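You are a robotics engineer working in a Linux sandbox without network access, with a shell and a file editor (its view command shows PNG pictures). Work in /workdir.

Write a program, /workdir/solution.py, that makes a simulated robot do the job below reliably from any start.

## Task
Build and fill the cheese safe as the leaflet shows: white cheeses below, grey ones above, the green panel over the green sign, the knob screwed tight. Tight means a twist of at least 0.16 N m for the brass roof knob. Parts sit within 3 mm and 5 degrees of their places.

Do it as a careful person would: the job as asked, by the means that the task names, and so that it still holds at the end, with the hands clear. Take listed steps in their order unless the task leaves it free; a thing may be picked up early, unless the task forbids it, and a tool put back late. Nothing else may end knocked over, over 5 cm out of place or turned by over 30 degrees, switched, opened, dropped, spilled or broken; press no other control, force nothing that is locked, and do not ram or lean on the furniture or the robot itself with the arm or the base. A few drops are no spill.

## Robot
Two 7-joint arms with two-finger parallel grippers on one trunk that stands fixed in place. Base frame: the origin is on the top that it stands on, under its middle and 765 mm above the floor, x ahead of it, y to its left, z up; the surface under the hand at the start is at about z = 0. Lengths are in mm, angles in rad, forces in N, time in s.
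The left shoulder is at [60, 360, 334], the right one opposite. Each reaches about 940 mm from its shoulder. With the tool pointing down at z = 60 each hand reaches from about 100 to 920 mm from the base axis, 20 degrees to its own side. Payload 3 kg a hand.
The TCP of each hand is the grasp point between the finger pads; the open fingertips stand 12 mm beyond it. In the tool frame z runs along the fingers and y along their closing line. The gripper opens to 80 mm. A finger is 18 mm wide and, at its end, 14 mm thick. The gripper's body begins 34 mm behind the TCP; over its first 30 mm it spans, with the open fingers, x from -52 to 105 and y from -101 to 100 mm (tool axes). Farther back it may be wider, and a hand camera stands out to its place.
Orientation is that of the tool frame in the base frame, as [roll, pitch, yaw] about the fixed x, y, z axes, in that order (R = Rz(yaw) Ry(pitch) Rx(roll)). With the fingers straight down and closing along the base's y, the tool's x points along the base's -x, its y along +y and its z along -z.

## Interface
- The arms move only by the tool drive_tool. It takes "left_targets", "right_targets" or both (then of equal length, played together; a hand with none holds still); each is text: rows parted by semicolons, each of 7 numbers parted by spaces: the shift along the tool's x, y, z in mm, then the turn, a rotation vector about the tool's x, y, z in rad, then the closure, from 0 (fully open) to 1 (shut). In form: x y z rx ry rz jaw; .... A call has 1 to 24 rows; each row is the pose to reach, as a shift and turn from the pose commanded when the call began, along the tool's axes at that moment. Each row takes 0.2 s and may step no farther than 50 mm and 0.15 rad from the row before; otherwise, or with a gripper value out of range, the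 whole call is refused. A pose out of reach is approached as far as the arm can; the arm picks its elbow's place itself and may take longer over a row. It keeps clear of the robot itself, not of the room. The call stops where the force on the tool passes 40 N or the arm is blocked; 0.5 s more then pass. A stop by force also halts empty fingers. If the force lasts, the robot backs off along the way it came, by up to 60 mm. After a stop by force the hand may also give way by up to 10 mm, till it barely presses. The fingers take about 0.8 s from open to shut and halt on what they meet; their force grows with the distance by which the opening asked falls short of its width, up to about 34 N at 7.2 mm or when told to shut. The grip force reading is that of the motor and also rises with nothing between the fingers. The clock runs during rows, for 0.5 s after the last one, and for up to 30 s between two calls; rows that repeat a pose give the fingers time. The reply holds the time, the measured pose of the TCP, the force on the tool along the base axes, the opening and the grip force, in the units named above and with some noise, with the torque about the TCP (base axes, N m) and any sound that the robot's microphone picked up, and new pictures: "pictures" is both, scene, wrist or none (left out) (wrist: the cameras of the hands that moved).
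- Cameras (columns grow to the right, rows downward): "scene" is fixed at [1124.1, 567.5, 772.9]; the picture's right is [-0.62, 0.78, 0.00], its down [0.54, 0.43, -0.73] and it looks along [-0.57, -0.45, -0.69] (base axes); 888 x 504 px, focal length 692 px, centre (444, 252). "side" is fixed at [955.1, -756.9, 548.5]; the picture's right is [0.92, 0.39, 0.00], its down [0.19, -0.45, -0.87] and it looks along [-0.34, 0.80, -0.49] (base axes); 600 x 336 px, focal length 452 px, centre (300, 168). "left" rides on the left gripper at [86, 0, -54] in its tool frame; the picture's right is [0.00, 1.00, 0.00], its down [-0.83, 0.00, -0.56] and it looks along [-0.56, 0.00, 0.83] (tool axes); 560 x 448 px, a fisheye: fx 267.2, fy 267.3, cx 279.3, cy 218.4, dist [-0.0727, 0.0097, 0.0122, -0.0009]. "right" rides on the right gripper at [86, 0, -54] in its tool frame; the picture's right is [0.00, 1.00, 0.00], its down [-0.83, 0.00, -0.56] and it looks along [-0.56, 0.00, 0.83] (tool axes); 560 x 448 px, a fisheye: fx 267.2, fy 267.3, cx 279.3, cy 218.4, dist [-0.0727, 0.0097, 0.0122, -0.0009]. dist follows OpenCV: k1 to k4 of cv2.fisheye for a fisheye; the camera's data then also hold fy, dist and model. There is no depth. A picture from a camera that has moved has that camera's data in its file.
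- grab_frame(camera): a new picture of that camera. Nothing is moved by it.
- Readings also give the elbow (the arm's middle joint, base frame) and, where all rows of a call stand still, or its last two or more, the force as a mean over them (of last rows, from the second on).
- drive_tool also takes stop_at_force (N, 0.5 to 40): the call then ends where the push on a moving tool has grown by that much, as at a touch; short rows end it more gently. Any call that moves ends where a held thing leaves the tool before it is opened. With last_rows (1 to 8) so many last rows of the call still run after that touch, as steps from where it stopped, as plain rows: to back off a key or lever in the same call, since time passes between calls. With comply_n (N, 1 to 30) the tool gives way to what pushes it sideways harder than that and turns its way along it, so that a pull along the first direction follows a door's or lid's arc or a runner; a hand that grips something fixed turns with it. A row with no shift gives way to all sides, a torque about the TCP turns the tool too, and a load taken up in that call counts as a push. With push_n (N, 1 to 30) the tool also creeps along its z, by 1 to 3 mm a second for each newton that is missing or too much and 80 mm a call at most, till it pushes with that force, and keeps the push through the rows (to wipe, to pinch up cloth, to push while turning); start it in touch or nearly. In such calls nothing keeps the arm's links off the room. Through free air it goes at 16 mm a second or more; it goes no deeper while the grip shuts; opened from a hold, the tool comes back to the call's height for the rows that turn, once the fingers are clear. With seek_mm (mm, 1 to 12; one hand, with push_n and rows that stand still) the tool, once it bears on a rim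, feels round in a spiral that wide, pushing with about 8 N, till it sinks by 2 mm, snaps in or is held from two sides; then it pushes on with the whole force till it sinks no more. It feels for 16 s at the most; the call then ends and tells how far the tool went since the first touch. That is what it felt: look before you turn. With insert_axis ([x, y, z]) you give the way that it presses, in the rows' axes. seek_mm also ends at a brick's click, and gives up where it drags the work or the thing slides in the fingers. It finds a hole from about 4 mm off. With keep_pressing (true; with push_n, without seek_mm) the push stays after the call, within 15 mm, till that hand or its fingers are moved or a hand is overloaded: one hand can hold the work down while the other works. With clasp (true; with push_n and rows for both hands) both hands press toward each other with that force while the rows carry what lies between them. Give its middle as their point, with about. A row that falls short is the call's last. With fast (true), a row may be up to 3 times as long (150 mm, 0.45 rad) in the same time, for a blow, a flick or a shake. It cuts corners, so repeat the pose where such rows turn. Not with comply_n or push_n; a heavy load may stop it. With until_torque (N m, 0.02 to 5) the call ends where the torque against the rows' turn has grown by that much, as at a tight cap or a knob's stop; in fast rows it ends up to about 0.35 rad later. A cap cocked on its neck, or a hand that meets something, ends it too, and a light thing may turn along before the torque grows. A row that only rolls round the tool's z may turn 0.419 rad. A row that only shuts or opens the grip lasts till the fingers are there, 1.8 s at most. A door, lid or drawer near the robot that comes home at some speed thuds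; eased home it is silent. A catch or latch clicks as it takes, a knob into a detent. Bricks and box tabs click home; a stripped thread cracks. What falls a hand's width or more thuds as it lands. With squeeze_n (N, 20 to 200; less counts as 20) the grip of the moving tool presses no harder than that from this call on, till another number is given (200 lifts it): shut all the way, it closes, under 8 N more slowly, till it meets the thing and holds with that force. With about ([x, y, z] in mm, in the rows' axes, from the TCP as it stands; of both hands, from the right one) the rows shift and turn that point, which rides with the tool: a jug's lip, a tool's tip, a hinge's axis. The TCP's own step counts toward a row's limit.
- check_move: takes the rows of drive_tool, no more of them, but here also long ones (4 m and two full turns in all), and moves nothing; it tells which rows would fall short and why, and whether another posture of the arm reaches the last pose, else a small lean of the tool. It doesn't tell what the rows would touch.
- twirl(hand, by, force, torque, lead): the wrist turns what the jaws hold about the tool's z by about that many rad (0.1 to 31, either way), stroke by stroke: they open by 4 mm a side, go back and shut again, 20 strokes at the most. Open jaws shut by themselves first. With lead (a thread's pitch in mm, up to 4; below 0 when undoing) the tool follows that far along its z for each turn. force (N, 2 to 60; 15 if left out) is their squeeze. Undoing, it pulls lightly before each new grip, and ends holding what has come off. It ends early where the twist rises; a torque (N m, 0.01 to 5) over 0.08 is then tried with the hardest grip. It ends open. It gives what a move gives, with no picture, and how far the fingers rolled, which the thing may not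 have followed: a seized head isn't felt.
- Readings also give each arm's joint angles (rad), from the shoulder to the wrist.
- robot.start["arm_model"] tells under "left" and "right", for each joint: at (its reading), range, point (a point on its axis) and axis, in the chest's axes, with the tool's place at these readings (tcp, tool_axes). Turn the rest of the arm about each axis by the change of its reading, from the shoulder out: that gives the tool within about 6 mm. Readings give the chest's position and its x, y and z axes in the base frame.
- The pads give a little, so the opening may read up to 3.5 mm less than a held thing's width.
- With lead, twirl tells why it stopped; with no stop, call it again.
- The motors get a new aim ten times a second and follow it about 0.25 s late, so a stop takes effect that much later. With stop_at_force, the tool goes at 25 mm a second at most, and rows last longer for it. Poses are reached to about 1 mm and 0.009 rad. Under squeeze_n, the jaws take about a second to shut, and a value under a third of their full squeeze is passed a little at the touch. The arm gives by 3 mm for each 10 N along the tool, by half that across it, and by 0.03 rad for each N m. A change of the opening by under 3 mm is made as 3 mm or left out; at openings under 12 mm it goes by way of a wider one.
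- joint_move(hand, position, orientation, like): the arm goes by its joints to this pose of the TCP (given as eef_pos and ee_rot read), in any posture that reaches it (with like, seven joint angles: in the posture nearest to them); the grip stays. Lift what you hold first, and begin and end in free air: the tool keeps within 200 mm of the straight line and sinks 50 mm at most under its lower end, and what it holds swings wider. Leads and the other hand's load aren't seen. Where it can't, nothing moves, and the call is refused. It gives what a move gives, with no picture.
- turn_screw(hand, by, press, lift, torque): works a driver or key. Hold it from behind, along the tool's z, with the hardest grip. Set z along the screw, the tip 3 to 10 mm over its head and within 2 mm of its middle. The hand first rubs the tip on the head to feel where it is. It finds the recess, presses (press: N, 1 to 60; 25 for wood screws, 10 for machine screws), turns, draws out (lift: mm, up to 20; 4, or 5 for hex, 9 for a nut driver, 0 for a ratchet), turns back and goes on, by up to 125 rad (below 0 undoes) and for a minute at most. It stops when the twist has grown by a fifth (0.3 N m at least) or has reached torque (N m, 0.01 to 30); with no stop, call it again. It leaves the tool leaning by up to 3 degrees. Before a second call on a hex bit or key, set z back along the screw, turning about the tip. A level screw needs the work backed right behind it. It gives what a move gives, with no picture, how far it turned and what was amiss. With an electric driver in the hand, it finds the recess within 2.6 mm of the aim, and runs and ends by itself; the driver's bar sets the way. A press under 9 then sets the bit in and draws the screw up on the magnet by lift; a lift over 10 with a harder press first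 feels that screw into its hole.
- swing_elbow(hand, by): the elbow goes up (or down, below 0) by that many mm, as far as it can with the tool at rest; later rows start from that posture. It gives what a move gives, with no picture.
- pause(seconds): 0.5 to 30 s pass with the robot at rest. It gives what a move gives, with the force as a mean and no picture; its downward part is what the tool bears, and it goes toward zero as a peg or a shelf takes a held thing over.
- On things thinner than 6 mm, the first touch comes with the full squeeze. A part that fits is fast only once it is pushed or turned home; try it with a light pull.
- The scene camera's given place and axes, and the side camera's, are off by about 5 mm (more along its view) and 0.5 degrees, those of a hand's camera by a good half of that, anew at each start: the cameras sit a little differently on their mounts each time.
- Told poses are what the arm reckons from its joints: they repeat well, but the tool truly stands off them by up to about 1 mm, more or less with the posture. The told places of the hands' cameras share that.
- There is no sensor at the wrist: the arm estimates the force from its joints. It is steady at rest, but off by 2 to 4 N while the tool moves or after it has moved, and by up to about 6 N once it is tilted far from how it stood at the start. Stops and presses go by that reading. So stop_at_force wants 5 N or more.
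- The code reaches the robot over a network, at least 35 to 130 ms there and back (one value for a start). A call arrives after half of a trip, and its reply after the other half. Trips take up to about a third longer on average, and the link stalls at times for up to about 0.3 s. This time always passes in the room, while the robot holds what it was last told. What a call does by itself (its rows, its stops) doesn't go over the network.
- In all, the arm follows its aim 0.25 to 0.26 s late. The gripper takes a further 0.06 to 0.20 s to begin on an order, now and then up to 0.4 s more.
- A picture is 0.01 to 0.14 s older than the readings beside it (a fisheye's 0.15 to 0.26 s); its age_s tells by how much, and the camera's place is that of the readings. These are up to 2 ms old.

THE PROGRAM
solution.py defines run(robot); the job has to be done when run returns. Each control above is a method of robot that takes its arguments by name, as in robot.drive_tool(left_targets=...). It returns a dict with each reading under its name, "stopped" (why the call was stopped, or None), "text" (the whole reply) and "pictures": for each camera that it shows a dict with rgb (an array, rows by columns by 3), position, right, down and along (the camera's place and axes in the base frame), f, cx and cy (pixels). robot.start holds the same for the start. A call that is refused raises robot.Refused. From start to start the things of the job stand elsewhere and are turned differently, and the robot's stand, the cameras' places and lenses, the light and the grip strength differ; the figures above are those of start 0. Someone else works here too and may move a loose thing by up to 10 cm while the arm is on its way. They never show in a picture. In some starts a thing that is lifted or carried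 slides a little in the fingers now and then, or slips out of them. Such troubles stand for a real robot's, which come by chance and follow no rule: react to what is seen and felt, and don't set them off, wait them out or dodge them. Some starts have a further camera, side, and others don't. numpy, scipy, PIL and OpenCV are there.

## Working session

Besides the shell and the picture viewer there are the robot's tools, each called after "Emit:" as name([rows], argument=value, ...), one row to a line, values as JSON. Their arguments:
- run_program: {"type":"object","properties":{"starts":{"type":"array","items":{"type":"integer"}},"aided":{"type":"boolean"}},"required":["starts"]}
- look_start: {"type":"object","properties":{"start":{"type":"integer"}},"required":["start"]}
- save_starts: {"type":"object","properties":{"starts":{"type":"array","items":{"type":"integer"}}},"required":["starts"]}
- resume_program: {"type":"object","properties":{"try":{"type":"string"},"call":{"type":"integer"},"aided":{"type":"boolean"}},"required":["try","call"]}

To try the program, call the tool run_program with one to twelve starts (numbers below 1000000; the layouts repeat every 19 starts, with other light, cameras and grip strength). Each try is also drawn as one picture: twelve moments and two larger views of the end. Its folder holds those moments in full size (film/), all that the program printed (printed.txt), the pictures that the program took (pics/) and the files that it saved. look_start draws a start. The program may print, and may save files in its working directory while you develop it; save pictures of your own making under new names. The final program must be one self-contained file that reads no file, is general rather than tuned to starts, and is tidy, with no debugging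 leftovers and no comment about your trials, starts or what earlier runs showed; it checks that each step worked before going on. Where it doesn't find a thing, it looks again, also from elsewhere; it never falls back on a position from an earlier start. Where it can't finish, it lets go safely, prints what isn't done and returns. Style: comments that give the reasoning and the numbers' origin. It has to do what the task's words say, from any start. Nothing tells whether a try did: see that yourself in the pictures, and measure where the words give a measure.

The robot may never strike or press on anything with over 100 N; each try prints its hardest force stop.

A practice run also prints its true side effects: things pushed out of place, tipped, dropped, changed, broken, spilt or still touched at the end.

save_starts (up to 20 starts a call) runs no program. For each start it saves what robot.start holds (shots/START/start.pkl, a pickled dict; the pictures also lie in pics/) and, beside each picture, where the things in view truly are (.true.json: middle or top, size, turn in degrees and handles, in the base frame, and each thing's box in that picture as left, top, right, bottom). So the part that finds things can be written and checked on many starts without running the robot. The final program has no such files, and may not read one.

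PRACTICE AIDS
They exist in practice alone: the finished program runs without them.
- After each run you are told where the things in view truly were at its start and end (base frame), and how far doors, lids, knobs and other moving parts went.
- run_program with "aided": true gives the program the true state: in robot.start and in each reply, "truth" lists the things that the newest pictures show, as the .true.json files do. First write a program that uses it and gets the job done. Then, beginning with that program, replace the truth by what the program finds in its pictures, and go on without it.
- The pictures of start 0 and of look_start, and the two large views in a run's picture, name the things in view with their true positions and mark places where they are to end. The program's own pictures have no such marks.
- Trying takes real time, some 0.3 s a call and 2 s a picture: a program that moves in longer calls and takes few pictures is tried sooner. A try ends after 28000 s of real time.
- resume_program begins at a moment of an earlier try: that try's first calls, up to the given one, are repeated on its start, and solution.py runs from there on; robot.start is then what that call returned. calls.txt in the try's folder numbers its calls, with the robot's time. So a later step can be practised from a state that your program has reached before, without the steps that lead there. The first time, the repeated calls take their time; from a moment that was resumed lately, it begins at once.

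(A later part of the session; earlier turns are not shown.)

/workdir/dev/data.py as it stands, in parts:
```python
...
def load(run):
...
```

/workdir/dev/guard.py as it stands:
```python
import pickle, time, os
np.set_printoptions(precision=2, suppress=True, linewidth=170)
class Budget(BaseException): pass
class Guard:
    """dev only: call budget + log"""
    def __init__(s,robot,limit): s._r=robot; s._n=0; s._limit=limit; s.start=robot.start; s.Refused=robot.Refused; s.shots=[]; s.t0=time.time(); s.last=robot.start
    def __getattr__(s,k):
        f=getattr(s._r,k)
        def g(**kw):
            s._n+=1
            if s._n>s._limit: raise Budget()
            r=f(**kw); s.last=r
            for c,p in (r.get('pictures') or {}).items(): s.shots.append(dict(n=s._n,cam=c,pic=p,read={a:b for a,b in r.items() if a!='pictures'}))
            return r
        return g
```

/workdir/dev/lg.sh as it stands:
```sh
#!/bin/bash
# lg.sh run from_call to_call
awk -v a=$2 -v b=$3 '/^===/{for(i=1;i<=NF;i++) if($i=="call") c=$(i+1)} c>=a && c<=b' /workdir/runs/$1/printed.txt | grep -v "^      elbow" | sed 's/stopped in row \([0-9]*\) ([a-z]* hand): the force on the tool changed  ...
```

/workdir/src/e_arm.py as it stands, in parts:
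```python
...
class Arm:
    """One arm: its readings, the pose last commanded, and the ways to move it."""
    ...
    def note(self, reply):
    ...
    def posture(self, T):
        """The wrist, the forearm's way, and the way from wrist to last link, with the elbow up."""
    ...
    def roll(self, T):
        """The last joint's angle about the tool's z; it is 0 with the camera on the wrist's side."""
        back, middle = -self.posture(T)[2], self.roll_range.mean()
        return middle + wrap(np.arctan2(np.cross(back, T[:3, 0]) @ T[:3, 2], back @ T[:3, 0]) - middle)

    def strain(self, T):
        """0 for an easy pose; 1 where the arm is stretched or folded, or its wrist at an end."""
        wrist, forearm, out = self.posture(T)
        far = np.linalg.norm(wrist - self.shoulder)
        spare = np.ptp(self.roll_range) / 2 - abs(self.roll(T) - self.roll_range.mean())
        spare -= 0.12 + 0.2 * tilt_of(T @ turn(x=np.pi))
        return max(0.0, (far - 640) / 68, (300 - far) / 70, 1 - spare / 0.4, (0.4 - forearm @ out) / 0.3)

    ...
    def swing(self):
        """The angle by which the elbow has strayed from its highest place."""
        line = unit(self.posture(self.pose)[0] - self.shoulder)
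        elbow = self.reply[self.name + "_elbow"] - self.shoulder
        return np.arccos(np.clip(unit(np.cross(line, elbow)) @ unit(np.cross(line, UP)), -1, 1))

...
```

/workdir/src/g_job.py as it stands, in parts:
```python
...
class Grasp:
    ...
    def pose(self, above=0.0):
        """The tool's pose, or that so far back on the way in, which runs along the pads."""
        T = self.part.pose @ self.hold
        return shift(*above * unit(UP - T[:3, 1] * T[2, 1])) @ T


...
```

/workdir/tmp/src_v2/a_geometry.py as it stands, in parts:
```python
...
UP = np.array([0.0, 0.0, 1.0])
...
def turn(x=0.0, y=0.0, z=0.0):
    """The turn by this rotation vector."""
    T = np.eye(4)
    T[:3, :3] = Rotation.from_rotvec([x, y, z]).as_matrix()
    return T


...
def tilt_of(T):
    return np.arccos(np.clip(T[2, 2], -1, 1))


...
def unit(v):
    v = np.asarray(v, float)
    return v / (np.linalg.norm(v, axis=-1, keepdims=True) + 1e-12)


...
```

```bash
cd /workdir; cat > tmp/t.py <<'E'
exec(open('/workdir/dev/off.py').read())
def wr(arm,T):
    wrist,forearm,out=arm.posture(T)
    j6=np.arccos(forearm@T[:3,2])
    side=unit(np.cross(UP,forearm)); hinge=np.cross(out,T[:3,2])
    j5=np.arctan2(np.cross(side,hinge)@forearm,side@hinge)
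    return j5,j6
rows=[]
for run in sorted(glob.glob('/workdir/runs/024_*')):
    D=pickle.load(open(f'{run}/shots.pkl','rb'))
    class R: start=D['start']
    A={n:Arm(R,n) for n in ('left','right')}
    last=None
    for s in D['shots']:
        a=A[s['cam']]; a.note(s['read']); q=s['read'][a.name+'_joint angles']
        j5,j6=wr(a,a.pose)
        if (abs(j5)>0.9 or abs(q[4])>0.9 or q[5]<0.35 or abs(q[0])>1.5 or abs(q[2])>1.2) and (last is None or np.abs(np.array(q)-last).max()>0.35):
            print(run[-2:],s['n'],a.name[0],np.round(a.pose[:3,3]),'tilt %.0f'%np.degrees(tilt_of(a.pose@turn(x=np.pi))),'model %.2f %.2f roll %.2f'%(j5,j6,a.roll(a.pose)),np.round(q,1),'sw %.2f st %.2f'%(a.swing(),a.strain(a.pose))); last=np.array(q)
E
python tmp/t.py | sed 's/  */ /g'
```

```text
34 75 l [525. 248. 109.] tilt 45 model 1.18 0.84 roll 0.69 [ 0.2 0.3 0.2 2.4 -1.3 0.9 -0.6] sw 0.06 st 0.00
34 86 l [492. 99. 95.] tilt 45 model -1.92 0.51 roll -0.69 [-0.7 0.9 1.1 2.6 0.2 -0.4 1.8] sw 0.91 st 0.00
34 115 l [604. 246. 110.] tilt 45 model 0.78 1.16 roll 0.67 [-2.2 -0.6 2.5 2. -0.4 1. -0.9] sw 0.37 st 0.00
34 124 l [499. 40. 140.] tilt 45 model 0.43 1.50 roll 0.46 [-2. -0.7 2.7 1.7 -0.2 1.4 -0.6] sw 0.28 st 0.00
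34 131 l [268. 379. 101.] tilt 45 model -0.22 1.09 roll -0.10 [-2.1 -0.1 1.9 2.8 0.3 1.1 0.1] sw 0.05 st 0.21
34 132 l [268. 380. 46.] tilt 45 model -0.26 0.92 roll -0.05 [-2.3 -0.4 2.2 2.7 0.7 1.1 -0.3] sw 0.39 st 0.04
34 140 l [490. 101. 140.] tilt 45 model -1.49 0.63 roll -0.85 [-1.9 -0.3 2.3 2.5 1.7 0.8 0.8] sw 0.19 st 0.00
34 147 l [686. 304. 202.] tilt 0 model -0.00 0.86 roll -0.03 [-2.6 -0.4 2.7 1.9 0.2 0.9 -0.1] sw 0.21 st 0.00
34 152 l [686. 305. 106.] tilt 0 model -0.01 0.67 roll -0.06 [-2.4 -0.7 2.4 1.9 0.7 0.8 -0.4] sw 0.52 st 0.00
34 157 l [572. 12. 147.] tilt 1 model -0.00 0.72 roll -0.75 [-2. -0.5 2.5 1.9 0.4 0.8 0.5] sw 0.33 st 0.00
34 170 l [525. 308. 203.] tilt 0 model -0.00 0.69 roll 1.46 [-2. 0.1 2.1 2.5 -0.1 0.7 -1.4] sw 0.06 st 0.00
34 174 l [526. 307. 106.] tilt 0 model -0.00 0.44 roll 1.48 [-2.2 -0.3 2.4 2.5 0.4 0.5 -1.8] sw 0.23 st 0.00
34 178 l [552. 151. 147.] tilt 1 model -0.01 0.61 roll 1.03 [-2. -0.3 2.4 2.3 0.4 0.6 -1.3] sw 0.24 st 0.00
34 191 l [605. 307. 202.] tilt 0 model 0.00 0.75 roll 1.49 [-2.2 -0.3 2.3 2.2 0.3 0.8 -1.7] sw 0.22 st 0.00
34 199 l [413. 131. 146.] tilt 0 model 0.00 0.49 roll 0.85 [-1.7 0. 2.3 2.7 -0. 0.5 -0.8] sw 0.02 st 0.00
34 213 l [446. 311. 202.] tilt 0 model -0.00 0.66 roll 1.48 [-2.4 0.3 2.5 2.7 -0.3 0.7 -1.2] sw 0.21 st 0.00
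34 218 l [446. 309. 106.] tilt 0 model -0.00 0.34 roll 1.46 [-2.1 -0.1 2.3 2.8 0.1 0.3 -1.6] sw 0.05 st 0.23
34 222 l [436. -8. 147.] tilt 0 model -0.01 0.60 roll 2.22 [-1.7 -0.3 2.5 2.3 0.3 0.6 -2.4] sw 0.20 st 0.00
34 234 l [689. 408. 182.] tilt 0 model 0.00 0.83 roll 1.67 [-2.7 -0.5 2.5 1.9 0.4 0.9 -1.9] sw 0.32 st 0.00
34 239 l [688. 408. 95.] tilt 0 model 0.00 0.67 roll 1.67 [-2.5 -0.8 2.3 1.9 0.8 0.8 -2.1] sw 0.60 st 0.00
34 243 l [484. 140. 229.] tilt 0 model 0.00 0.77 roll 2.52 [-1.7 0.1 2.2 2.4 -0.1 0.8 -2.4] sw 0.09 st 0.00
34 258 l [528. 411. 181.] tilt 0 model 0.00 0.64 roll 1.70 [-1.9 -0.1 1.8 2.5 0.1 0.6 -1.8] sw 0.09 st 0.00
34 259 l [528. 411. 126.] tilt 0 model 0.00 0.49 roll 1.70 [-2.2 -0.3 2.1 2.5 0.5 0.6 -2.1] sw 0.30 st 0.00
34 267 l [425. 60. 229.] tilt 0 model -0.00 0.78 roll 0.74 [-1.7 0.1 2.4 2.4 -0.1 0.8 -0.7] sw 0.07 st 0.00
34 281 l [448. 414. 181.] tilt 0 model -0.01 0.59 roll 1.73 [-2.5 0.3 2.3 2.7 -0.4 0.6 -1.5] sw 0.21 st 0.00
34 285 l [448. 414. 95.] tilt 0 model -0.01 0.31 roll 1.74 [-2.3 -0.2 2.2 2.7 0.4 0.3 -2. ] sw 0.15 st 0.31
34 287 l [448. 414. 119.] tilt 0 model -0.01 0.39 roll 1.74 [-2.1 0. 2. 2.8 -0. 0.4 -1.7] sw 0.01 st 0.06
34 289 l [506. 2. 230.] tilt 1 model -0.01 0.86 roll 2.32 [-1.8 -0.3 2.4 2.1 0.2 0.9 -2.5] sw 0.19 st 0.00
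34 304 l [608. 411. 181.] tilt 0 model 0.00 0.73 roll 1.69 [-2.7 -0.2 2.7 2.2 0.2 0.7 -1.8] sw 0.13 st 0.00
34 308 l [608. 411. 96.] tilt 0 model 0.00 0.54 roll 1.69 [-2.5 -0.6 2.4 2.2 0.6 0.6 -2.1] sw 0.42 st 0.00
34 313 l [564. 81. 230.] tilt 1 model -0.00 0.87 roll 0.93 [-1.8 -0.3 2.3 2.1 0.3 0.9 -1.1] sw 0.26 st 0.00
35 72 l [524. 248. 109.] tilt 45 model 0.96 0.97 roll 0.64 [ 0.3 0.3 0.2 2.3 -1. 1. -0.6] sw 0.06 st 0.00
35 83 l [582. 73. 93.] tilt 45 model -1.34 0.70 roll -0.89 [0.1 0.5 0.3 2.1 1.3 0.6 0.8] sw 0.17 st 0.00
35 122 l [602. 18. 137.] tilt 45 model -1.43 0.49 roll -1.17 [0.5 0.5 0.1 2. 1.6 0.5 1. ] sw 0.02 st 0.00
35 212 l [446. 309. 106.] tilt 0 model 0.00 0.35 roll -0.11 [-0. 0. 0.2 2.8 -0. 0.3 0.1] sw 0.01 st 0.20
35 281 l [448. 413. 95.] tilt 0 model -0.01 0.31 roll 1.73 [-0.4 0.1 0.2 2.8 -0.1 0.3 -1.7] sw 0.02 st 0.31
35 347 r [ 564. -292. 31.] tilt 0 model -0.00 0.34 roll -0.71 [ 0.2 0.5 -0.1 2.3 0.1 0.3 -0.8] sw 0.04 st 0.24
36 79 l [446. 309. 106.] tilt 0 model 0.01 0.35 roll -0.12 [ 0.1 0. 0.1 2.8 -0. 0.3 0.1] sw 0.00 st 0.20
36 91 l [522. 248. 108.] tilt 45 model 1.45 0.71 roll 0.70 [ 0.3 0.2 0. 2.5 -1.5 0.7 -0.6] sw 0.01 st 0.00
36 102 l [518. 55. 92.] tilt 45 model -1.93 0.47 roll -0.76 [-0.6 0.9 0.9 2.1 -2.8 -0. -1.5] sw 0.93 st 0.00
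36 106 l [517. 55. 99.] tilt 46 model -1.91 0.48 roll -0.77 [-0.6 1. 1. 2.1 -2.4 -0. -2. ] sw 1.02 st 0.00
37 74 l [523. 247. 109.] tilt 45 model 1.18 0.84 roll 0.69 [ 0.3 0.3 0.1 2.4 -1.2 0.9 -0.6] sw 0.04 st 0.00
37 86 l [511. 80. 95.] tilt 45 model -2.05 0.46 roll -0.69 [-0.7 0.9 1. 2.2 -2.8 0. -1.4] sw 0.92 st 0.00
38 97 l [524. 247. 109.] tilt 45 model 1.19 0.84 roll 0.68 [ 0.4 0.3 -0. 2.4 -1.2 0.8 -0.6] sw 0.00 st 0.00
38 107 l [543. 86. 94.] tilt 45 model -0.99 0.97 roll -0.73 [0. 0.5 0.3 2.1 0.9 0.9 0.8] sw 0.16 st 0.00
38 140 l [432. 203. 27.] tilt 12 model -0.60 0.34 roll -1.17 [-0. 0.4 0.4 2.6 0.3 0.3 1.4] sw 0.16 st 0.24
38 144 l [533. 27. 138.] tilt 30 model -0.98 0.46 roll -1.41 [0. 0.4 0.6 2.3 0.8 0.3 1.5] sw 0.22 st 0.00
38 161 l [542. 86. 138.] tilt 45 model -0.96 1.02 roll -0.79 [-0.1 0.5 0.5 2.1 0.8 0.9 0.9] sw 0.21 st 0.00
38 237 l [445. 309. 106.] tilt 0 model -0.00 0.34 roll -0.11 [ 0. 0. 0.1 2.8 -0. 0.3 0.1] sw 0.01 st 0.21
38 302 l [447. 413. 96.] tilt 1 model 0.01 0.33 roll 1.72 [-0.6 0.1 0.4 2.7 -0.1 0.3 -1.6] sw 0.04 st 0.27
39 69 l [539. 245. 109.] tilt 45 model 0.96 0.98 roll 0.65 [ 0.2 0.4 0.3 2.3 -1.1 1.1 -0.6] sw 0.10 st 0.00
39 98 l [495. 35. 94.] tilt 45 model -1.68 0.56 roll -0.80 [0.2 0.4 0.4 2.3 1.8 0.4 0.6] sw 0.15 st 0.00
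39 125 l [618. 248. 110.] tilt 45 model 0.77 1.18 roll 0.69 [ 0.2 0.6 0.3 1.9 -0.9 1.3 -0.6] sw 0.15 st 0.00
39 311 l [452. 406. 95.] tilt 1 model -0.03 0.31 roll 1.68 [-0.6 0.1 0.4 2.7 -0.1 0.3 -1.6] sw 0.05 st 0.31
39 376 r [ 516. -170. 30.] tilt 0 model 0.02 0.29 roll -0.78 [ 0.5 0.5 -0.1 2.4 0.2 0.3 -0.9] sw 0.07 st 0.38
40 77 l [523. 248. 109.] tilt 45 model 0.97 0.98 roll 0.63 [ 0.5 0.3 -0.1 2.3 -1. 1. -0.6] sw 0.02 st 0.00
40 88 l [515. 96. 93.] tilt 45 model -1.79 0.54 roll -0.76 [-0.8 0.9 1.1 2.5 0.4 -0.3 1.6] sw 0.92 st 0.00
40 109 l [715. 419. 287.] tilt 20 model -0.12 1.61 roll -0.35 [-2.8 -0.7 2.5 1.2 0.5 1.7 0.2] sw 0.47 st 0.37
40 111 l [496. 459. 298.] tilt 20 model -0.08 1.36 roll -0.21 [-2.2 0.2 2. 2.2 -0.1 1.4 0.3] sw 0.18 st 0.00
40 113 l [534. 277. 286.] tilt 20 model -0.44 0.73 roll -1.80 [-2.3 0.3 2.4 2.5 0.2 0.7 2. ] sw 0.20 st 0.79
40 140 l [604. 247. 109.] tilt 45 model 0.61 1.33 roll 0.58 [-2.4 -0.7 2.8 1.8 -0.4 1.2 -0.7] sw 0.24 st 0.00
40 150 l [520. 38. 139.] tilt 45 model 0.48 1.51 roll 0.51 [-2. -0.7 2.7 1.7 -0.2 1.4 -0.7] sw 0.31 st 0.00
40 158 l [446. 309. 202.] tilt 0 model 0.00 0.67 roll -0.12 [-2.4 0.3 2.5 2.7 -0.3 0.7 0.3] sw 0.19 st 0.00
40 162 l [446. 311. 106.] tilt 0 model 0.00 0.35 roll -0.11 [-2.1 -0.1 2.3 2.8 0.1 0.4 0. ] sw 0.05 st 0.19
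40 167 l [698. 232. 126.] tilt 1 model 0.02 0.76 roll -0.22 [-2.3 -0.7 2.4 1.8 0.6 0.9 -0.1] sw 0.49 st 0.00
40 175 l [354. 313. 100.] tilt 15 model -0.17 0.59 roll -0.24 [-2.2 0.1 2.3 2.9 -0. 0.6 0.4] sw 0.10 st 0.54
40 176 l [354. 314. 46.] tilt 15 model -0.27 0.40 roll -0.16 [-2.1 -0.2 2.4 2.8 0.6 0.5 -0.1] sw 0.18 st 0.40
40 185 l [513. 96. 135.] tilt 14 model 0.20 0.88 roll 0.50 [-2.1 -0.4 2.7 2.2 0. 0.9 -0.6] sw 0.18 st 0.00
40 193 l [605. 305. 202.] tilt 0 model 0.00 0.75 roll -0.09 [-2.3 -0.2 2.4 2.2 0.2 0.8 -0.1] sw 0.19 st 0.00
40 203 l [593. 3. 145.] tilt 1 model 0.01 0.76 roll -0.69 [-1.9 -0.6 2.5 1.8 0.5 0.8 0.4] sw 0.42 st 0.00
40 217 l [697. 234. 202.] tilt 0 model 0.00 0.90 roll 1.36 [-2.7 -0.5 2.8 1.8 0.2 0.9 -1.5] sw 0.16 st 0.00
40 222 l [698. 233. 106.] tilt 0 model 0.00 0.72 roll 1.35 [-2.3 -0.8 2.4 1.8 0.7 0.8 -1.8] sw 0.53 st 0.00
40 227 l [578. 145. 146.] tilt 0 model -0.00 0.64 roll 1.08 [-2. -0.4 2.4 2.2 0.4 0.7 -1.4] sw 0.30 st 0.00
40 240 l [526. 308. 202.] tilt 0 model 0.00 0.69 roll 1.47 [-2. 0.1 2.1 2.5 -0.1 0.7 -1.4] sw 0.06 st 0.00
40 241 l [526. 308. 147.] tilt 0 model -0.00 0.54 roll 1.48 [-2.1 -0.2 2.2 2.5 0.3 0.6 -1.7] sw 0.16 st 0.00
40 249 l [440. 131. 145.] tilt 0 model -0.01 0.50 roll 0.94 [-1.7 -0.1 2.3 2.6 0.1 0.5 -1. ] sw 0.05 st 0.00
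40 263 l [685. 305. 203.] tilt 0 model -0.00 0.86 roll 1.50 [-2.7 -0.4 2.8 1.9 0.2 0.9 -1.6] sw 0.16 st 0.00
40 268 l [686. 304. 106.] tilt 0 model 0.00 0.67 roll 1.50 [-2.4 -0.7 2.4 1.9 0.7 0.8 -1.9] sw 0.53 st 0.00
40 272 l [452. -8. 146.] tilt 0 model 0.01 0.61 roll 0.72 [-1.5 -0.4 2.3 2.2 0.5 0.7 -1.1] sw 0.33 st 0.00
40 286 l [688. 408. 180.] tilt 0 model -0.00 0.82 roll 1.68 [-2.7 -0.5 2.6 1.9 0.4 0.9 -1.9] sw 0.30 st 0.00
40 293 l [688. 408. 96.] tilt 0 model -0.01 0.66 roll 1.68 [-2.5 -0.8 2.3 1.9 0.8 0.8 -2.1] sw 0.61 st 0.00
40 297 l [511. 138. 229.] tilt 1 model -0.03 0.78 roll 2.62 [-1.7 -0. 2.1 2.4 0. 0.8 -2.6] sw 0.01 st 0.00
40 312 l [527. 412. 181.] tilt 0 model -0.01 0.63 roll 1.71 [-1.8 -0.1 1.7 2.5 0.2 0.6 -1.8] sw 0.11 st 0.00
40 313 l [528. 412. 126.] tilt 0 model -0.01 0.49 roll 1.71 [-2.2 -0.3 2.1 2.5 0.5 0.6 -2.1] sw 0.31 st 0.00
40 320 l [447. 60. 230.] tilt 0 model 0.00 0.77 roll 0.81 [-1.6 0. 2.3 2.4 -0.1 0.8 -0.8] sw 0.04 st 0.00
40 335 l [449. 413. 180.] tilt 0 model -0.01 0.59 roll 1.74 [-2.6 0.3 2.4 2.7 -0.3 0.6 -1.5] sw 0.18 st 0.00
40 341 l [448. 413. 95.] tilt 0 model -0.01 0.32 roll 1.75 [-2.3 -0.1 2.2 2.7 0.4 0.3 -2. ] sw 0.14 st 0.29
40 343 l [447. 413. 120.] tilt 0 model -0.01 0.40 roll 1.75 [-2.2 0. 2. 2.8 -0. 0.4 -1.7] sw 0.02 st 0.05
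40 345 l [523. -3. 229.] tilt 1 model -0.01 0.87 roll 2.40 [-1.8 -0.3 2.4 2. 0.3 0.9 -2.6] sw 0.24 st 0.00
40 361 l [608. 409. 180.] tilt 0 model 0.01 0.72 roll 1.68 [-2.6 -0.3 2.5 2.2 0.2 0.7 -1.8] sw 0.18 st 0.00
40 365 l [608. 410. 96.] tilt 0 model 0.01 0.53 roll 1.68 [-2.4 -0.6 2.3 2.2 0.7 0.7 -2.1] sw 0.46 st 0.00
40 370 l [585. 73. 228.] tilt 0 model 0.01 0.88 roll 0.97 [-2.2 -0.3 2.7 2. 0.2 0.9 -1.1] sw 0.15 st 0.00
40 412 r [ 567. -355. 31.] tilt 0 model -0.01 0.33 roll -0.67 [ 0.3 0.5 -0.2 2.3 0.3 0.3 -0.9] sw 0.14 st 0.25
41 83 l [494. 24. 93.] tilt 45 model -1.91 0.48 roll -0.77 [0.6 0.4 0.1 2.3 2. 0.4 0.6] sw 0.04 st 0.00
41 110 l [553. 246. 109.] tilt 45 model 0.97 0.99 roll 0.67 [ 0.4 0.4 0.1 2.2 -1. 1. -0.6] sw 0.04 st 0.00
41 136 l [495. 24. 139.] tilt 45 model -1.47 0.60 roll -0.95 [0.4 0.3 0.2 2.3 1.5 0.5 0.8] sw 0.06 st 0.00
41 323 r [ 432. -299. 50.] tilt 15 model -0.69 0.38 roll -0.73 [ 0.6 0.2 -0.4 2.7 -0.5 0.3 -0.8] sw 0.10 st 0.11
41 338 r [ 454. -172. 64.] tilt 0 model 0.00 0.29 roll -1.23 [ 0.6 0.3 -0.1 2.6 0.1 0.3 -1.3] sw 0.04 st 0.39
42 82 l [502. 240. 54.] tilt 0 model 0.01 0.29 roll -1.57 [ 0.5 0.3 -0.2 2.5 0.2 0.3 1.4] sw 0.08 st 0.39
42 149 l [603. 246. 109.] tilt 45 model 0.95 1.01 roll 0.74 [ 0.5 0.5 -0.1 2.1 -0.9 1. -0.7] sw 0.04 st 0.00
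42 158 l [640. -20. 136.] tilt 45 model -0.98 0.98 roll -1.06 [0.3 0.7 0.2 1.7 0.9 0.9 1.1] sw 0.11 st 0.00
42 169 l [448. 412. 96.] tilt 0 model 0.01 0.32 roll 1.72 [-0.1 0.1 -0. 2.8 0. 0.3 -1.7] sw 0.00 st 0.28
42 239 l [643. 40. 136.] tilt 45 model -0.96 1.03 roll -0.97 [0. 0.7 0.4 1.8 0.8 0.9 1. ] sw 0.23 st 0.00
42 470 r [ 615. -353. 174.] tilt 22 model -0.63 0.37 roll 0.55 [ 0.4 0.2 -0.4 2.4 -0.6 0.3 0.5] sw 0.08 st 0.13
43 75 l [478. 244. 109.] tilt 45 model 0.96 0.97 roll 0.57 [ 0.4 0.3 0.1 2.4 -1. 1. -0.5] sw 0.04 st 0.00
43 272 l [478. 407. 96.] tilt 0 model -0.00 0.34 roll 1.67 [-0.4 0.1 0.3 2.7 -0.1 0.3 -1.6] sw 0.05 st 0.22
43 355 r [ 535. -164. 31.] tilt 0 model 0.00 0.33 roll -0.77 [ 0.4 0.5 0. 2.3 -0. 0.3 -0.7] sw 0.01 st 0.25
47 72 l [474. 247. 110.] tilt 45 model 0.95 0.97 roll 0.57 [ 0.4 0.2 0.1 2.4 -1. 1. -0.5] sw 0.02 st 0.00
47 81 l [519. 17. 97.] tilt 45 model -1.19 0.83 roll -0.80 [0.1 0.5 0.4 2.1 1.1 0.7 0.8] sw 0.20 st 0.00
47 127 l [554. 246. 110.] tilt 45 model 0.96 0.98 roll 0.67 [ 0.3 0.4 0.1 2.2 -1. 1. -0.6] sw 0.05 st 0.00
47 137 l [520. 17. 142.] tilt 45 model -1.32 0.68 roll -0.96 [0.1 0.4 0.5 2.2 1.3 0.5 0.9] sw 0.16 st 0.00
47 366 r [ 539. -264. 31.] tilt 0 model -0.00 0.29 roll -0.58 [ 0.2 0.4 -0. 2.4 0. 0.3 -0.6] sw 0.00 st 0.37
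50 71 l [524. 248. 110.] tilt 45 model 0.96 0.97 roll 0.64 [ 0.3 0.3 0.2 2.3 -1. 1. -0.6] sw 0.05 st 0.00
50 80 l [515. 63. 97.] tilt 45 model -1.19 0.83 roll -0.77 [-0.1 0.5 0.5 2.2 1. 0.6 0.8] sw 0.24 st 0.00
50 109 l [604. 248. 110.] tilt 45 model 0.78 1.17 roll 0.66 [ 0.1 0.6 0.3 1.9 -0.9 1.3 -0.6] sw 0.18 st 0.00
50 132 l [447. 413. 95.] tilt 0 model 0.01 0.31 roll 1.72 [ 0. 0.1 -0.2 2.8 0. 0.3 -1.7] sw 0.02 st 0.30
50 145 l [490. 418. 108.] tilt 45 model -2.34 0.46 roll -0.47 [ 0.1 0.1 -0.2 2.6 2.4 0.5 0.4] sw 0.02 st 0.00
50 154 l [511. 64. 137.] tilt 45 model -0.94 1.03 roll -0.76 [0.4 0.4 0. 2.1 1. 1. 0.7] sw 0.00 st 0.00
50 233 l [445. 310. 106.] tilt 0 model -0.00 0.34 roll -0.11 [ 0. 0. 0.1 2.8 -0. 0.3 0.1] sw 0.00 st 0.22
```

```bash
cd /workdir; bash dev/lg.sh 024_start42 0 260 210 | head -150
```

```text
=== take_stock call 0 t 0 real 0
 calib [np.float64(0.81), np.float64(0.84), np.float64(0.81), np.float64(0.84), np.float64(0.84), np.float64(0.85)]
 found rack [565.2 347.3 0.] yaw -1.1 tilt 0.0 0.99
 tried [0.77 0.68 0.71 0.71 0.77 0.69 0.69 0.71]
 found roof [438.3 -298.8 8.] yaw 5.7 tilt 0.0 1.36
 found shelf [653.3 -336.6 8.] yaw 88.9 tilt 0.0 1.21
 found dish [674.6 -197.4 8.] yaw 88.8 tilt 0.0 1.14
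 found knob [500.9 -164.5 8.] yaw -1.4 tilt 0.0 1.28
 found cheese [503.5 241.3 8.] yaw -0.0 tilt 0.0 1.47
 found cheese [731.4 444. 8.] yaw -0.0 tilt 0.0 1.30
 found cheese [603.3 246.7 8.] yaw 0.0 tilt 0.0 1.17
 found cheese [390.6 412.5 2.9] yaw 0.2 tilt 6.4 0.98
 found tray [552.9 -262.5 0.] yaw 178.8 tilt 0.0 1.19
=== advance dish call 34 t 64 real 131
plan dish for seat right [674.6 -197.4 8.] yaw 88.8 tilt 0.0 hand 6.5] yaw -1.2 tilt 0.0 open 28 cost 0.4
 look 0.59 [-0.2 0.5 -0.] [0. 0. 0.2]
 look 0.55 [0. 0.1 -0.] [0. 0. -0.]
 between 0.64 [0.8 -0.1 0.] [0.1 -2.7 -0.1]
 grip 12.1 21.8 [-0.4 -0.7 0.8]
 held 0.65 [-0.8 0.2 0.] [-0.1 -0. 0.1] 
 held 0.61 [-0.2 -0.1 0.] [-0. -0. 0.] 
 safe 0.74 [0.2 0.2 0.1] [-0. 0. 0.1]
 held 0.61 [0.1 0. 0.] [0. -0. -0.] 
 safe 0.74 [0.2 0.1 -0.2] [0. -0. 0.]
 settled [-0.4 0.4 7.1] [0.1 -0. -0.]
 stop: touch r7 short [0.6 0.2 4.8] [0.1 -0. -0.] F [1.4 -0.5 0.9] T [0.11, 0.32, 0.04] 
 down: h -0.3 [1.4 -0.5 0.9]
 safe 0.79 [0.1 -0.2 0.1] [-0. 0.1 -0.]
 check 0.66 free 0.66 [-1. 0.6 -0.5] [0. 0.1 0.1]
=== advance white cheese call 58 t 127 real 200
plan white cheese for seat left [731.4 444. 8.] yaw -0.0 tilt 0.0 hand .5] yaw -0.0 tilt 15.0 open 56 cost 4.9
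 look 0.86 [1.6 0.1 -0.] [0. 0. 0.]
 look 0.00 [0. -0. -0.] [0. 0. 0.]
 between 0.00 [0. 0. 0.] [0. 0. 0.]
 grip 38.4 21.8 [-0.8 2.1 0.7]
 held 0.68 [-1.6 0.7 -0.] [-0. -0. -0.] 
 held 0.67 [1.9 0.1 0.] [-0. -3.5 -0.] SLID 0.70
 safe 0.79 [-0.5 -0.3 0.9] [-0. -0.3 -0.2]
 settled [-0.7 -0.3 6.5] [-0.1 0.4 -0.3]
 down: h 0.4 [-0.1 2.4 0.7]
 safe 0.77 [0.4 0.2 -0.3] [0. 0. -0.1]
 check 0.90 free 0.91 [-0.3 0.4 0.1] [0.3 0. 0.]
=== advance white cheese call 78 t 170 real 247
plan white cheese for seat left [503.5 241.3 8.] yaw -0.0 tilt 0.0 hand 7.5] yaw 75.0 tilt 0.0 open 56 cost 6.0
 look 0.92 [-0.5 0.1 0.] [0. -0. -0.]
 look 0.85 [-0.1 0.4 0.] [0. -0. -0.]
 between 0.79 [0.2 1.1 0.] [2. -0.7 -0.]
 grip 38.4 22.4 [-1.7 0.9 -0.1]
 held 0.68 [0. 0.6 -0.5] [-0.1 -1.7 -0.] SLID 0.80
 held 0.85 [0.2 -0. 0.] [0. 0. -0.] 
 safe 0.67 [-1. 0.5 0.3] [-0.3 -0.2 0.2]
 stop: stopped in row 5 (left hand): the force on the tool passed its limit at 44 N (the readings are from after the stop); the commanded pose is now the mea short [-3.2 -6.7 21.8] [-1.9 -1.5 -0.7] F [-3.3 3.7 
white cheese: the left hand met something; looking again.
=== take_stock call 92 t 200 real 284
=== advance white cheese call 100 t 218 real 308
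 held 0.86 [0. 0. 0.] [-0. 0. 0.] 
 safe 0.80 [0.2 0.1 0.9] [0.1 0.1 -0.1]
 settled [-0.1 -0.6 6.3] [-0.2 0.1 0.1]
 down: h 0.4 [0.5 2.6 1.7]
 safe 0.81 [-0.1 0.1 -0.1] [-0. 0. 0.]
 check 0.91 free 0.91 [-0.5 0.1 -0.1] [0.1 -0.2 0.]
=== take_stock call 107 t 233 real 327
=== advance shelf call 124 t 265 real 357
plan shelf for seat right [653.7 -336.7 8.] yaw 88.8 tilt 0.0 hand 9.5] yaw -1.2 tilt 0.0 open 28 cost 0.3
 look 0.75 [0.3 -0.1 -0.] [-0. 0. 0.1]
 look 0.74 [-0. 0.1 -0.] [-0. -0. 0.]
 between 0.71 [0.5 -0. 0.] [-0. -0.3 0.]
 grip 12.1 21.8 [-0.1 -0.5 1.5]
 held 0.77 [-0.1 0.1 0.] [-0.1 0. 0.1] 
 held 0.70 [0.4 -0. 0.] [0. -0.2 -0.] 
 safe 0.71 [-0. 0. 0.1] [-0. 0. 0.]
 held 0.73 [0.1 -0. 0.] [-0. -0.1 0.1] 
 safe 0.70 [-0.5 0.1 -0.] [-0. 0.1 -0.]
 settled [-0.1 -0.4 7.6] [-0.5 -0.1 -0.]
 stop: touch r6 short [1. -1.1 2.8] [0. -0.3 -0.1] F [-0.6 -0.2 0.2] T [-0.07, 0.12, -0.01] 
 down: h -0.1 [-0.6 -0.2 0.2]
 safe 0.67 [-0. 0.2 0.] [0. -0. -0.]
 check 0.71 free 0.71 [1.4 0.5 -0.3] [-0. -0.5 0.1]
=== advance grey cheese call 146 t 311 real 410
plan grey cheese for seat left [603.6 246.1 8.] yaw 0.1 tilt 0.0 hand] yaw -104.9 tilt 45.0 open 56 cost 6.7
 look 0.73 [0.2 -0.7 -0.] [-0. 0. 0.]
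 look 0.70 [-0. -0.2 -0.] [-0. -0. 0.]
 between 0.62 [0.2 0.1 -0.] [-0. -0.2 0.]
 grip 38.1 22.2 [-1. 1.2 0.2]
 held 0.58 [0.4 0.6 0.] [-0. 0. -0.] 
 held 0.62 [-1.5 0.1 0.9] [-0. 0.1 0.] SLID 0.65
 safe 0.70 [-0.5 0.4 0.] [-0.1 0. 0.1]
 settled [0.1 -0.2 6.7] [0. 0.2 0.1]
 down: h 0.6 [1.7 1.8 -2.3]
 safe 0.69 [0.2 0. 0.1] [0. -0. -0.]
 check 0.74 free 0.78 [-0.1 -1.3 -1.8] [-2. -1.1 0.]
=== advance grey cheese call 162 t 350 real 455
plan plain panel None left [446.6 413.5 8.] yaw 88.8 tilt 0.0 hand .5] yaw -91.2 tilt 0.0 open 22 cost 1.2
 look 0.80 [0.5 -0.8 0.] [0. -0. -0.1]
 look 0.74 [0.2 -0.2 0.] [0. 0. 0.]
 between 0.74 [0.1 0.1 0.] [0.2 0.1 0.1]
 grip 5.6 22.1 [1.3 1.7 -0.3]
 held 0.74 [0. 0.6 -0.] [0.4 0.1 0.1] 
 aside plain panel [474. 248. 8.] yaw 0.0 tilt 0.0
 held 0.86 [-0.3 0. -0.] [0. 0.1 -0.] 
 stop: touch r4 short [-0.6 -0.8 4.3] [-0.1 -0.1 -0.] F [1.9 2.4 -1.] T [-0.38, 0.14, -0.1] 
 down: h -0.1 [1.9 2.4 -1.]
 look 0.41 [-0.7 0.1 0.] [-0. -0. 0.6]
grey cheese: the plain panel is not where it was; looking again.
=== take_stock call 178 t 391 real 503
 gone: plain panel [473.9 251. 0.8] yaw -1.0 tilt 4.6
 tried [0.25]
 gone: post [439.4 312.7 9.] yaw 22.5 tilt 5.8
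 tried [0.48 0.33]
 found post [444.7 324.8 8.] yaw 87.5 tilt 0.0 0.98
 found panel [598.7 -358.4 1.] yaw 1.0 tilt 5.7 0.88
=== advance grey cheese call 210 t 457 real 571
plan grey cheese for seat left [393.1 411.8 4.4] yaw -0.5 tilt 12.2 hand .4] yaw 57.7 tilt 20.7 open 56 cost 5.1
 look 0.72 [-0.7 0.3 -0.1] [-0.1 -0.7 -0.1]
grey cheese: a post nearby is not where it was; looking again.
=== take_stock call 212 t 468 real 580
 gone: plain panel [586.3 -364.9 -1.2] yaw 2.4 tilt 8.5
 tried [0.22]
 found panel [613.2 -394.9 1.9] yaw -0.9 tilt 8.7 0.93
=== advance grey cheese call 229 t 498 real 610
plan grey cheese for seat left [393.2 411.9 3.3] yaw -0.7 tilt 12.4 hand .3] yaw 41.9 tilt 34.5 open 56 cost 6.3
 look 0.80 [-0.3 0. -0.1] [-0.1 0. -0.]
 look 0.79 [0.6 1.8 0.8] [5.1 -2.3 1.]
 between 0.54 [0.1 -0.2 -0.] [-0.4 -0.4 -0.2]
 grip 39.4 22.3 [-1.1 0.2 1.3]
 held 0.57 [0.7 0.5 -0.] [0. -0. -0.] 
 held 0.63 [0.2 0.2 -0.] [0. -0. -0.] 
 safe 0.70 [-0.4 0.3 0.1] [-0.1 -0. 0.1]
 settled [0. 0.2 6.4] [-0.1 0.1 0.2]
 down: h 1.1 [0.8 2.7 1.5]
 safe 0.69 [-0.1 -0.1 -0.1] [-0. 0. -0.1]
 check 0.80 free 0.84 [1.3 -0.7 -1.3] [-1.7 -0.8 0.]
=== advance post call 244 t 535 real 646
plan post for seat left [524.3 306.8 9.7] yaw -1.8 tilt 11.1 hand .9] yaw -91.9 tilt 3.9 open 38 cost 0.7
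 look 0.72 [-1. -0.3 0.1] [0.2 0.5 0.1]
 look 0.72 [0.8 -0.9 0.7] [-0.6 -0.3 0.]
 between 0.69 [0.1 0.4 -0.1] [0.5 -0. 0.4]
 grip 22.0 22.0 [1.5 0.4 -0.2]
 held 0.72 [-0.9 0.7 -0.] [0.2 0.2 -0.1] 
 held 0.80 [-0. 0.1 -0.] [0. 0.3 -0.1] 
 safe 0.75 [-0.2 -1.2 0.1] [0.1 -0.2 -0.2]
 held 0.81 [-0.1 -0. -0.] [-0. 0.1 -0.] 
 safe 0.71 [0.3 -0.1 0.] [0. -0. 0.]
 settled [-0.1 0.2 22.6] [0. 0. -0.1]
 stop: touch r8 short [0.8 0.2 3.4] [0. 0. -0.1] F [0.3 3.1 -0.5] T [-0.28, 0.03, -0.07] 
 down: h -0.0 [0.3 3.1 -0.5]
 safe 0.69 [0.1 -0.3 0.2] [0.1 -0.1 0.3]
 check 0.80 free 0.81 [2. -0.2 -0.5] [0.2 -1.2 -0.3]
```

View /workdir/runs/024_start42/film.png

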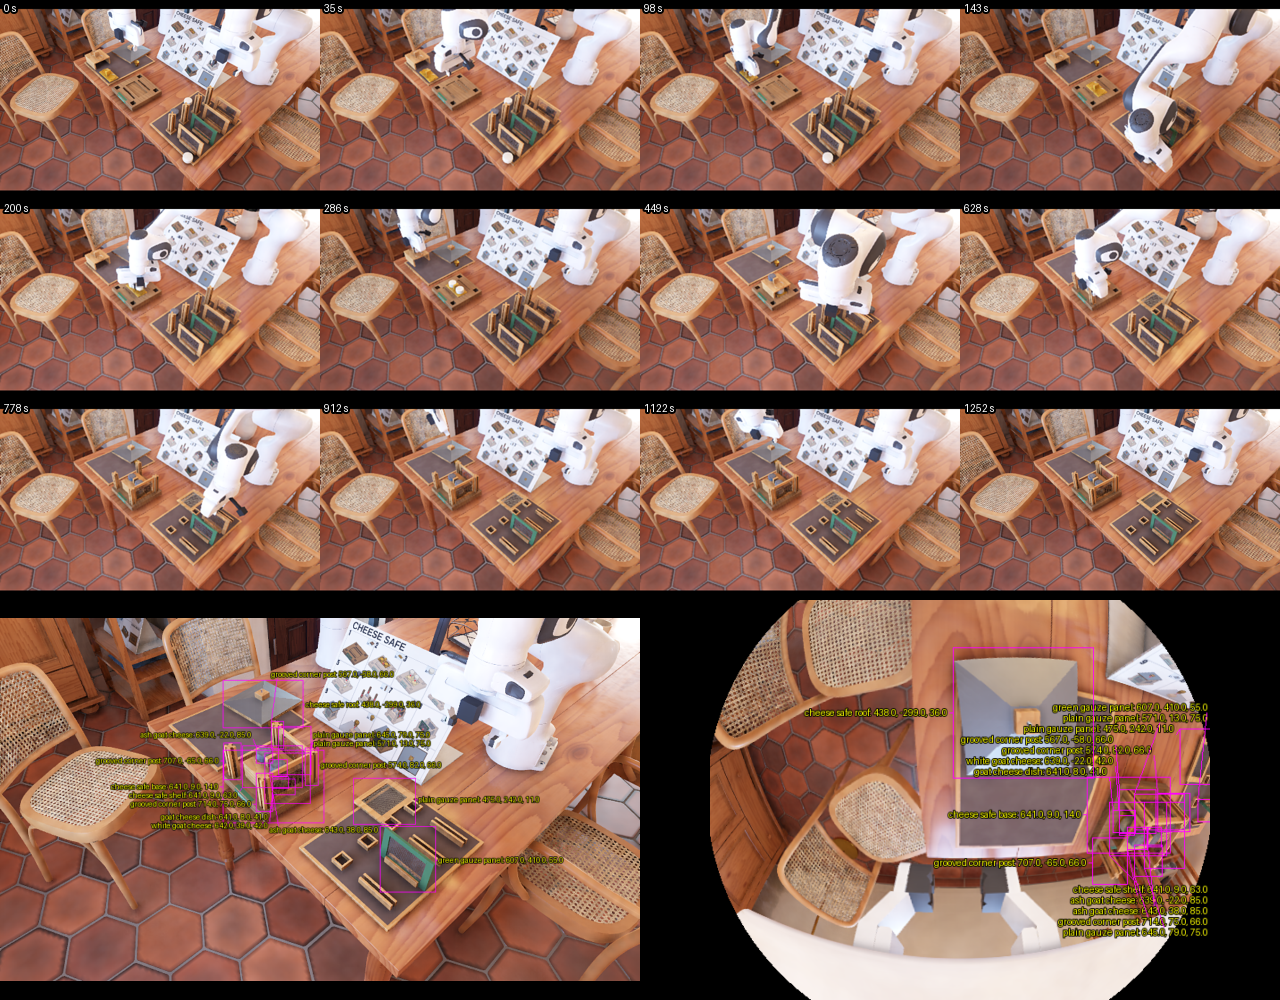

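```bash
cd /workdir; cat dev/mont.py; cat dev/data.py | head -60; python - <<'E'
import pickle,numpy as np
D=pickle.load(open('/workdir/runs/024_start42/shots.pkl','rb'))
for s in D['shots']:
    if 58<s['n']<180: r=s['read']; c=s['cam']; print(s['n'],c[0],'%.0f'%r['clock'],np.round(r[c+'_eef_pos']),np.round(r[c+'_ee_rot'],2),np.round(r[c+'_joint angles'],1),r[c+'_opening'])
E
grep -n "44 N" runs/024_start42/printed.txt
```

```text
import sys, cv2, numpy as np
def mont(ims,cols,scale=1,out='/workdir/tmp/m.png',labels=None):
    ims=[cv2.imread(i) if isinstance(i,str) else i for i in ims]
    ims=[cv2.resize(i,None,fx=scale,fy=scale,interpolation=cv2.INTER_CUBIC if scale>=1 else cv2.INTER_AREA) for i in ims]
    H=max(i.shape[0] for i in ims); W=max(i.shape[1] for i in ims)
    rows=(len(ims)+cols-1)//cols
    g=np.zeros((rows*H,cols*W,3),np.uint8)
    for k,i in enumerate(ims):
        if i.ndim==2: i=cv2.cvtColor(i,cv2.COLOR_GRAY2BGR)
        g[k//cols*H:k//cols*H+i.shape[0],k%cols*W:k%cols*W+i.shape[1]]=i
        if labels: cv2.putText(g,str(labels[k]),(k%cols*W+4,k//cols*H+16),0,.55,(0,255,0),2)
    cv2.imwrite(out,g)
if __name__=='__main__':
    import os
    fs=sys.argv[3:]
    mont(fs,int(sys.argv[1]),float(sys.argv[2]),labels=[os.path.basename(f)[:-4] for f in fs])
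import sys,glob,pickle,time,json,os
sys.path.insert(0,'/workdir/dev')
for f in sorted(glob.glob('/workdir/src/*.py')): exec(compile(open(f).read(),f,'exec'),globals())
from mont import mont
np.set_printoptions(precision=2, suppress=True, linewidth=170)
def toolpose(r,h):
    T=shift(*r[h+'_eef_pos']); T[:3,:3]=Rotation.from_euler('xyz',r[h+'_ee_rot']).as_matrix(); return T
def load(run):
    D=pickle.load(open(f'/workdir/runs/{run}/shots.pkl','rb')); st=D['start']
    mount={h:inv(toolpose(st,h))@camera_pose(st['pictures'][h]) for h in('left','right')}
    if 'mounts' in D: mount=D['mounts']
    V=[]
    for s in D['shots']:
        h=s['cam']
        if h not in mount: continue
        T=toolpose(s['read'],h); v=View(s['pic'],h,T@mount[h]); v.tool=T; v.n=s['n']
        v.blockers=[(HAND[:2],T)]+[(FINGER,T@F) for F in finger_poses(s['read'][h+'_opening'])]
        V.append(v)
    n=int(run.split('start')[1].split('_')[0])%19
    p=f'/workdir/shots/{n}/pics/000_scene.true.json'
    truth=json.load(open(p))['things'] if os.path.exists(p) else []
    return V,truth,D
def overlay(v,fitted,things=None,scale=3,crop=True,pad=12):
    im=cv2.resize(v.rgb[...,::-1].astype(np.uint8),None,fx=scale,fy=scale,interpolation=cv2.INTER_CUBIC); U=[]
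    for t in fitted:
        tr=Trace(v,t,list(things or [])+[x for x in fitted if x not in (things or [])],4)
        if not len(tr.local): continue
        w=tr.pull(0.9)[1]; U.append(tr.uv)
        for uv,k in zip(tr.uv,w):
            cv2.circle(im,tuple(np.round(((uv+.5)*scale-.5)*16).astype(int)),16,(0,255,0) if k>.3 else (255,0,255),-1,cv2.LINE_AA,4)
    if crop and U:
        U=np.vstack(U); a=np.maximum(U.min(0)-pad,0).astype(int)*scale; b=(U.max(0)+pad).astype(int)*scale
        im=im[a[1]:b[1],a[0]:b[0]]
    return im
def fitsize(im,w=560,h=480):
    k=min(w/im.shape[1],h/im.shape[0]); return cv2.resize(im,None,fx=k,fy=k,interpolation=cv2.INTER_AREA if k<1 else cv2.INTER_CUBIC)
def show(T): return '%s yaw %.1f tilt %.1f'%(T[:3,3],np.degrees(yaw_of(T)),np.degrees(tilt_of(T)))
SURVEYS=['007_start19','007_start20']+[f'008_start{k}' for k in range(21,30)]
SHAPES={s.name:s for s in (BASE,DISH,SHELF,CHEESE,POST,PANEL,ROOF,KNOB,RACK,TRAY,LEAFLET)}
def things_of(st):
    T=[]
    for sh,name,pose,seat in st['things']:
        t=Thing(SHAPES[sh],pose.copy()); t.name=name; t.seat=seat; T.append(t)
    return T
def near(T,shape,v): 
    return min([t for t in T if t.shape is shape],key=lambda t:np.linalg.norm(t.pivot-v.tool[:3,3]))
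62 l 137 [732. 442. 108.] [-3.13 -0.26  3.14] [-0.   0.8 -0.1  1.4  0.1  1.2 -0.2] 56.1
63 l 139 [733. 442.  53.] [-3.13 -0.26  3.14] [-0.   0.9 -0.1  1.4  0.1  1.1 -0.2] 56.1
68 l 148 [733. 444.  29.] [-3.13 -0.26  3.14] [-0.   1.  -0.1  1.3  0.1  1.1 -0.2] 56.1
70 l 151 [733. 444.  54.] [-3.13 -0.26  3.14] [-0.   0.9 -0.1  1.4  0.1  1.1 -0.2] 38.4
72 l 159 [636. -21.  93.] [-3.14 -0.26  1.52] [ 0.5  0.8  0.2  1.4 -0.4  1.1 -0.8] 38.4
78 l 170 [638. -22.  98.] [-3.14 -0.32  1.51] [ 0.5  0.8  0.2  1.4 -0.4  1.1 -0.7] 50.5
81 l 179 [502. 240. 109.] [ 3.14  0.   -1.84] [ 0.5  0.2 -0.2  2.5  0.1  0.4  1.5] 56.4
82 l 181 [502. 240.  54.] [-3.14  0.   -1.84] [ 0.5  0.3 -0.2  2.5  0.2  0.3  1.4] 56.4
86 l 188 [503. 241.  28.] [ 3.14  0.   -1.84] [ 0.5  0.4 -0.1  2.5  0.2  0.2  1.4] 56.4
88 l 192 [502. 242.  52.] [ 3.14 -0.   -1.84] [ 0.5  0.3 -0.2  2.5  0.2  0.3  1.4] 38.4
90 l 196 [640.  36.  92.] [-3.13 -0.03 -2.16] [ 0.6  0.7 -0.1  1.8  0.1  0.7  1.4] 38.1
96 r 212 [518.  19. 318.] [-3.14 -0.35 -2.65] [0.7 0.4 0.  1.5 0.1 1.6 0.2] 79.7
98 r 215 [ 547. -200.  268.] [-3.14 -0.35 -2.65] [ 0.5  0.2 -0.1  2.  -0.   1.3 -0.1] 79.7
100 r 218 [ 717. -201.  269.] [-3.14 -0.35 -2.65] [ 0.4  0.7 -0.2  1.1  0.   1.6 -0.3] 79.7
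103 l 226 [641.  39.  90.] [-3.14 -0.03  2.04] [ 0.5  0.7 -0.   1.7 -0.   0.8 -0.6] 38.1
107 l 233 [641.  39.  97.] [-3.14 -0.03  2.04] [ 0.5  0.7 -0.   1.7 -0.   0.8 -0.6] 50.2
111 r 243 [ 586. -112.  298.] [-3.14 -0.35  2.64] [ 0.5  0.3 -0.1  1.8  0.3  1.3  0.7] 79.7
113 r 245 [ 426. -152.  318.] [-3.14 -0.35  2.64] [ 0.5 -0.2 -0.1  2.3  0.3  1.3  0.8] 79.7
115 r 248 [ 456. -372.  269.] [-3.14 -0.35  2.64] [ 0.3 -0.2 -0.4  2.4  0.1  1.2  0.4] 79.7
117 r 251 [ 626. -373.  269.] [-3.14 -0.35  2.64] [ 0.3  0.3 -0.4  1.8  0.2  1.4  0.3] 79.7
120 l 258 [626. 248. 290.] [ 3.14 -0.35  2.64] [ 0.4  0.3 -0.2  1.7 -0.   1.5 -0.3] 80.0
122 l 260 [406. 288. 299.] [-3.14 -0.35  2.64] [ 0.4 -0.3 -0.1  2.5 -0.1  1.4 -0.2] 80.0
124 l 265 [507. 163. 290.] [-3.14 -0.35 -2.14] [ 0.3 -0.1 -0.   2.3  0.4  1.1  1.1] 80.0
127 r 274 [ 654. -338.  165.] [-3.14 -0.    3.12] [ 0.3  0.4 -0.3  2.   0.2  0.7 -0. ] 27.6
128 r 275 [ 654. -338.  110.] [-3.14 -0.    3.12] [ 0.3  0.5 -0.3  2.   0.2  0.6 -0.1] 27.6
132 r 282 [ 654. -337.   80.] [-3.14 -0.    3.12] [ 0.3  0.5 -0.3  2.   0.2  0.6 -0.1] 27.6
134 r 286 [ 654. -337.  104.] [-3.14 -0.    3.12] [ 0.3  0.5 -0.3  2.   0.2  0.6 -0.1] 12.1
136 r 291 [640.   7. 120.] [-3.14 -0.    3.09] [ 0.7  0.7 -0.2  1.6  0.1  0.8  0.5] 12.1
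137 r 293 [640.   7. 102.] [-3.14 -0.    3.09] [ 0.7  0.7 -0.2  1.6  0.2  0.8  0.5] 12.1
146 r 311 [640.  10. 140.] [-3.13 -0.01  3.09] [ 0.7  0.7 -0.2  1.6  0.2  0.9  0.5] 23.9
149 l 323 [603. 246. 109.] [ 3.14 -0.78  1.31] [ 0.5  0.5 -0.1  2.1 -0.9  1.  -0.7] 56.1
150 l 325 [603. 245.  54.] [ 3.14 -0.78  1.31] [ 0.5  0.6 -0.1  2.  -1.   0.9 -0.7] 56.1
153 l 330 [603. 245.  30.] [-3.14 -0.78  1.31] [ 0.5  0.7 -0.1  2.  -1.   0.9 -0.6] 56.1
155 l 333 [604. 245.  55.] [-3.14 -0.78  1.31] [ 0.5  0.6 -0.1  2.  -1.   0.9 -0.7] 38.1
158 l 343 [640. -20. 136.] [ 3.14 -0.78 -1.88] [0.3 0.7 0.2 1.7 0.9 0.9 1.1] 38.1
162 l 350 [639. -20. 144.] [ 3.14 -0.78 -1.88] [0.3 0.7 0.2 1.7 0.9 0.9 1.1] 50.2
165 l 365 [446. 413. 181.] [-3.14 -0.    1.55] [-0.1 -0.2 -0.   2.7 -0.   0.6 -1.7] 22.0
166 l 367 [447. 412. 126.] [-3.14 -0.    1.55] [-0.1 -0.  -0.   2.8 -0.   0.4 -1.7] 22.0
169 l 372 [448. 412.  96.] [-3.14 -0.    1.55] [-0.1  0.1 -0.   2.8  0.   0.3 -1.7] 22.0
171 l 376 [447. 412. 120.] [-3.14  0.    1.55] [-0.1 -0.  -0.   2.8  0.   0.4 -1.7] 5.6
173 l 383 [473. 248. 115.] [3.13 0.   0.01] [ 0.3  0.1 -0.   2.6  0.   0.4 -2.9] 5.6
178 l 391 [473. 248. 140.] [3.13 0.   0.  ] [ 0.3  0.  -0.   2.6  0.   0.5 -2.9] 17.4
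57:      stop: stopped in row 5 (left hand): the force on the tool passed its limit at 44 N (the readings are from after the stop); the commanded pose is now the mea short [-3.2 -6.7 21.8] [-1.9 -1.5 -0.7] F [-3.3  3.7  4.4] T [-0.28, -0.13, 0.01] 
```

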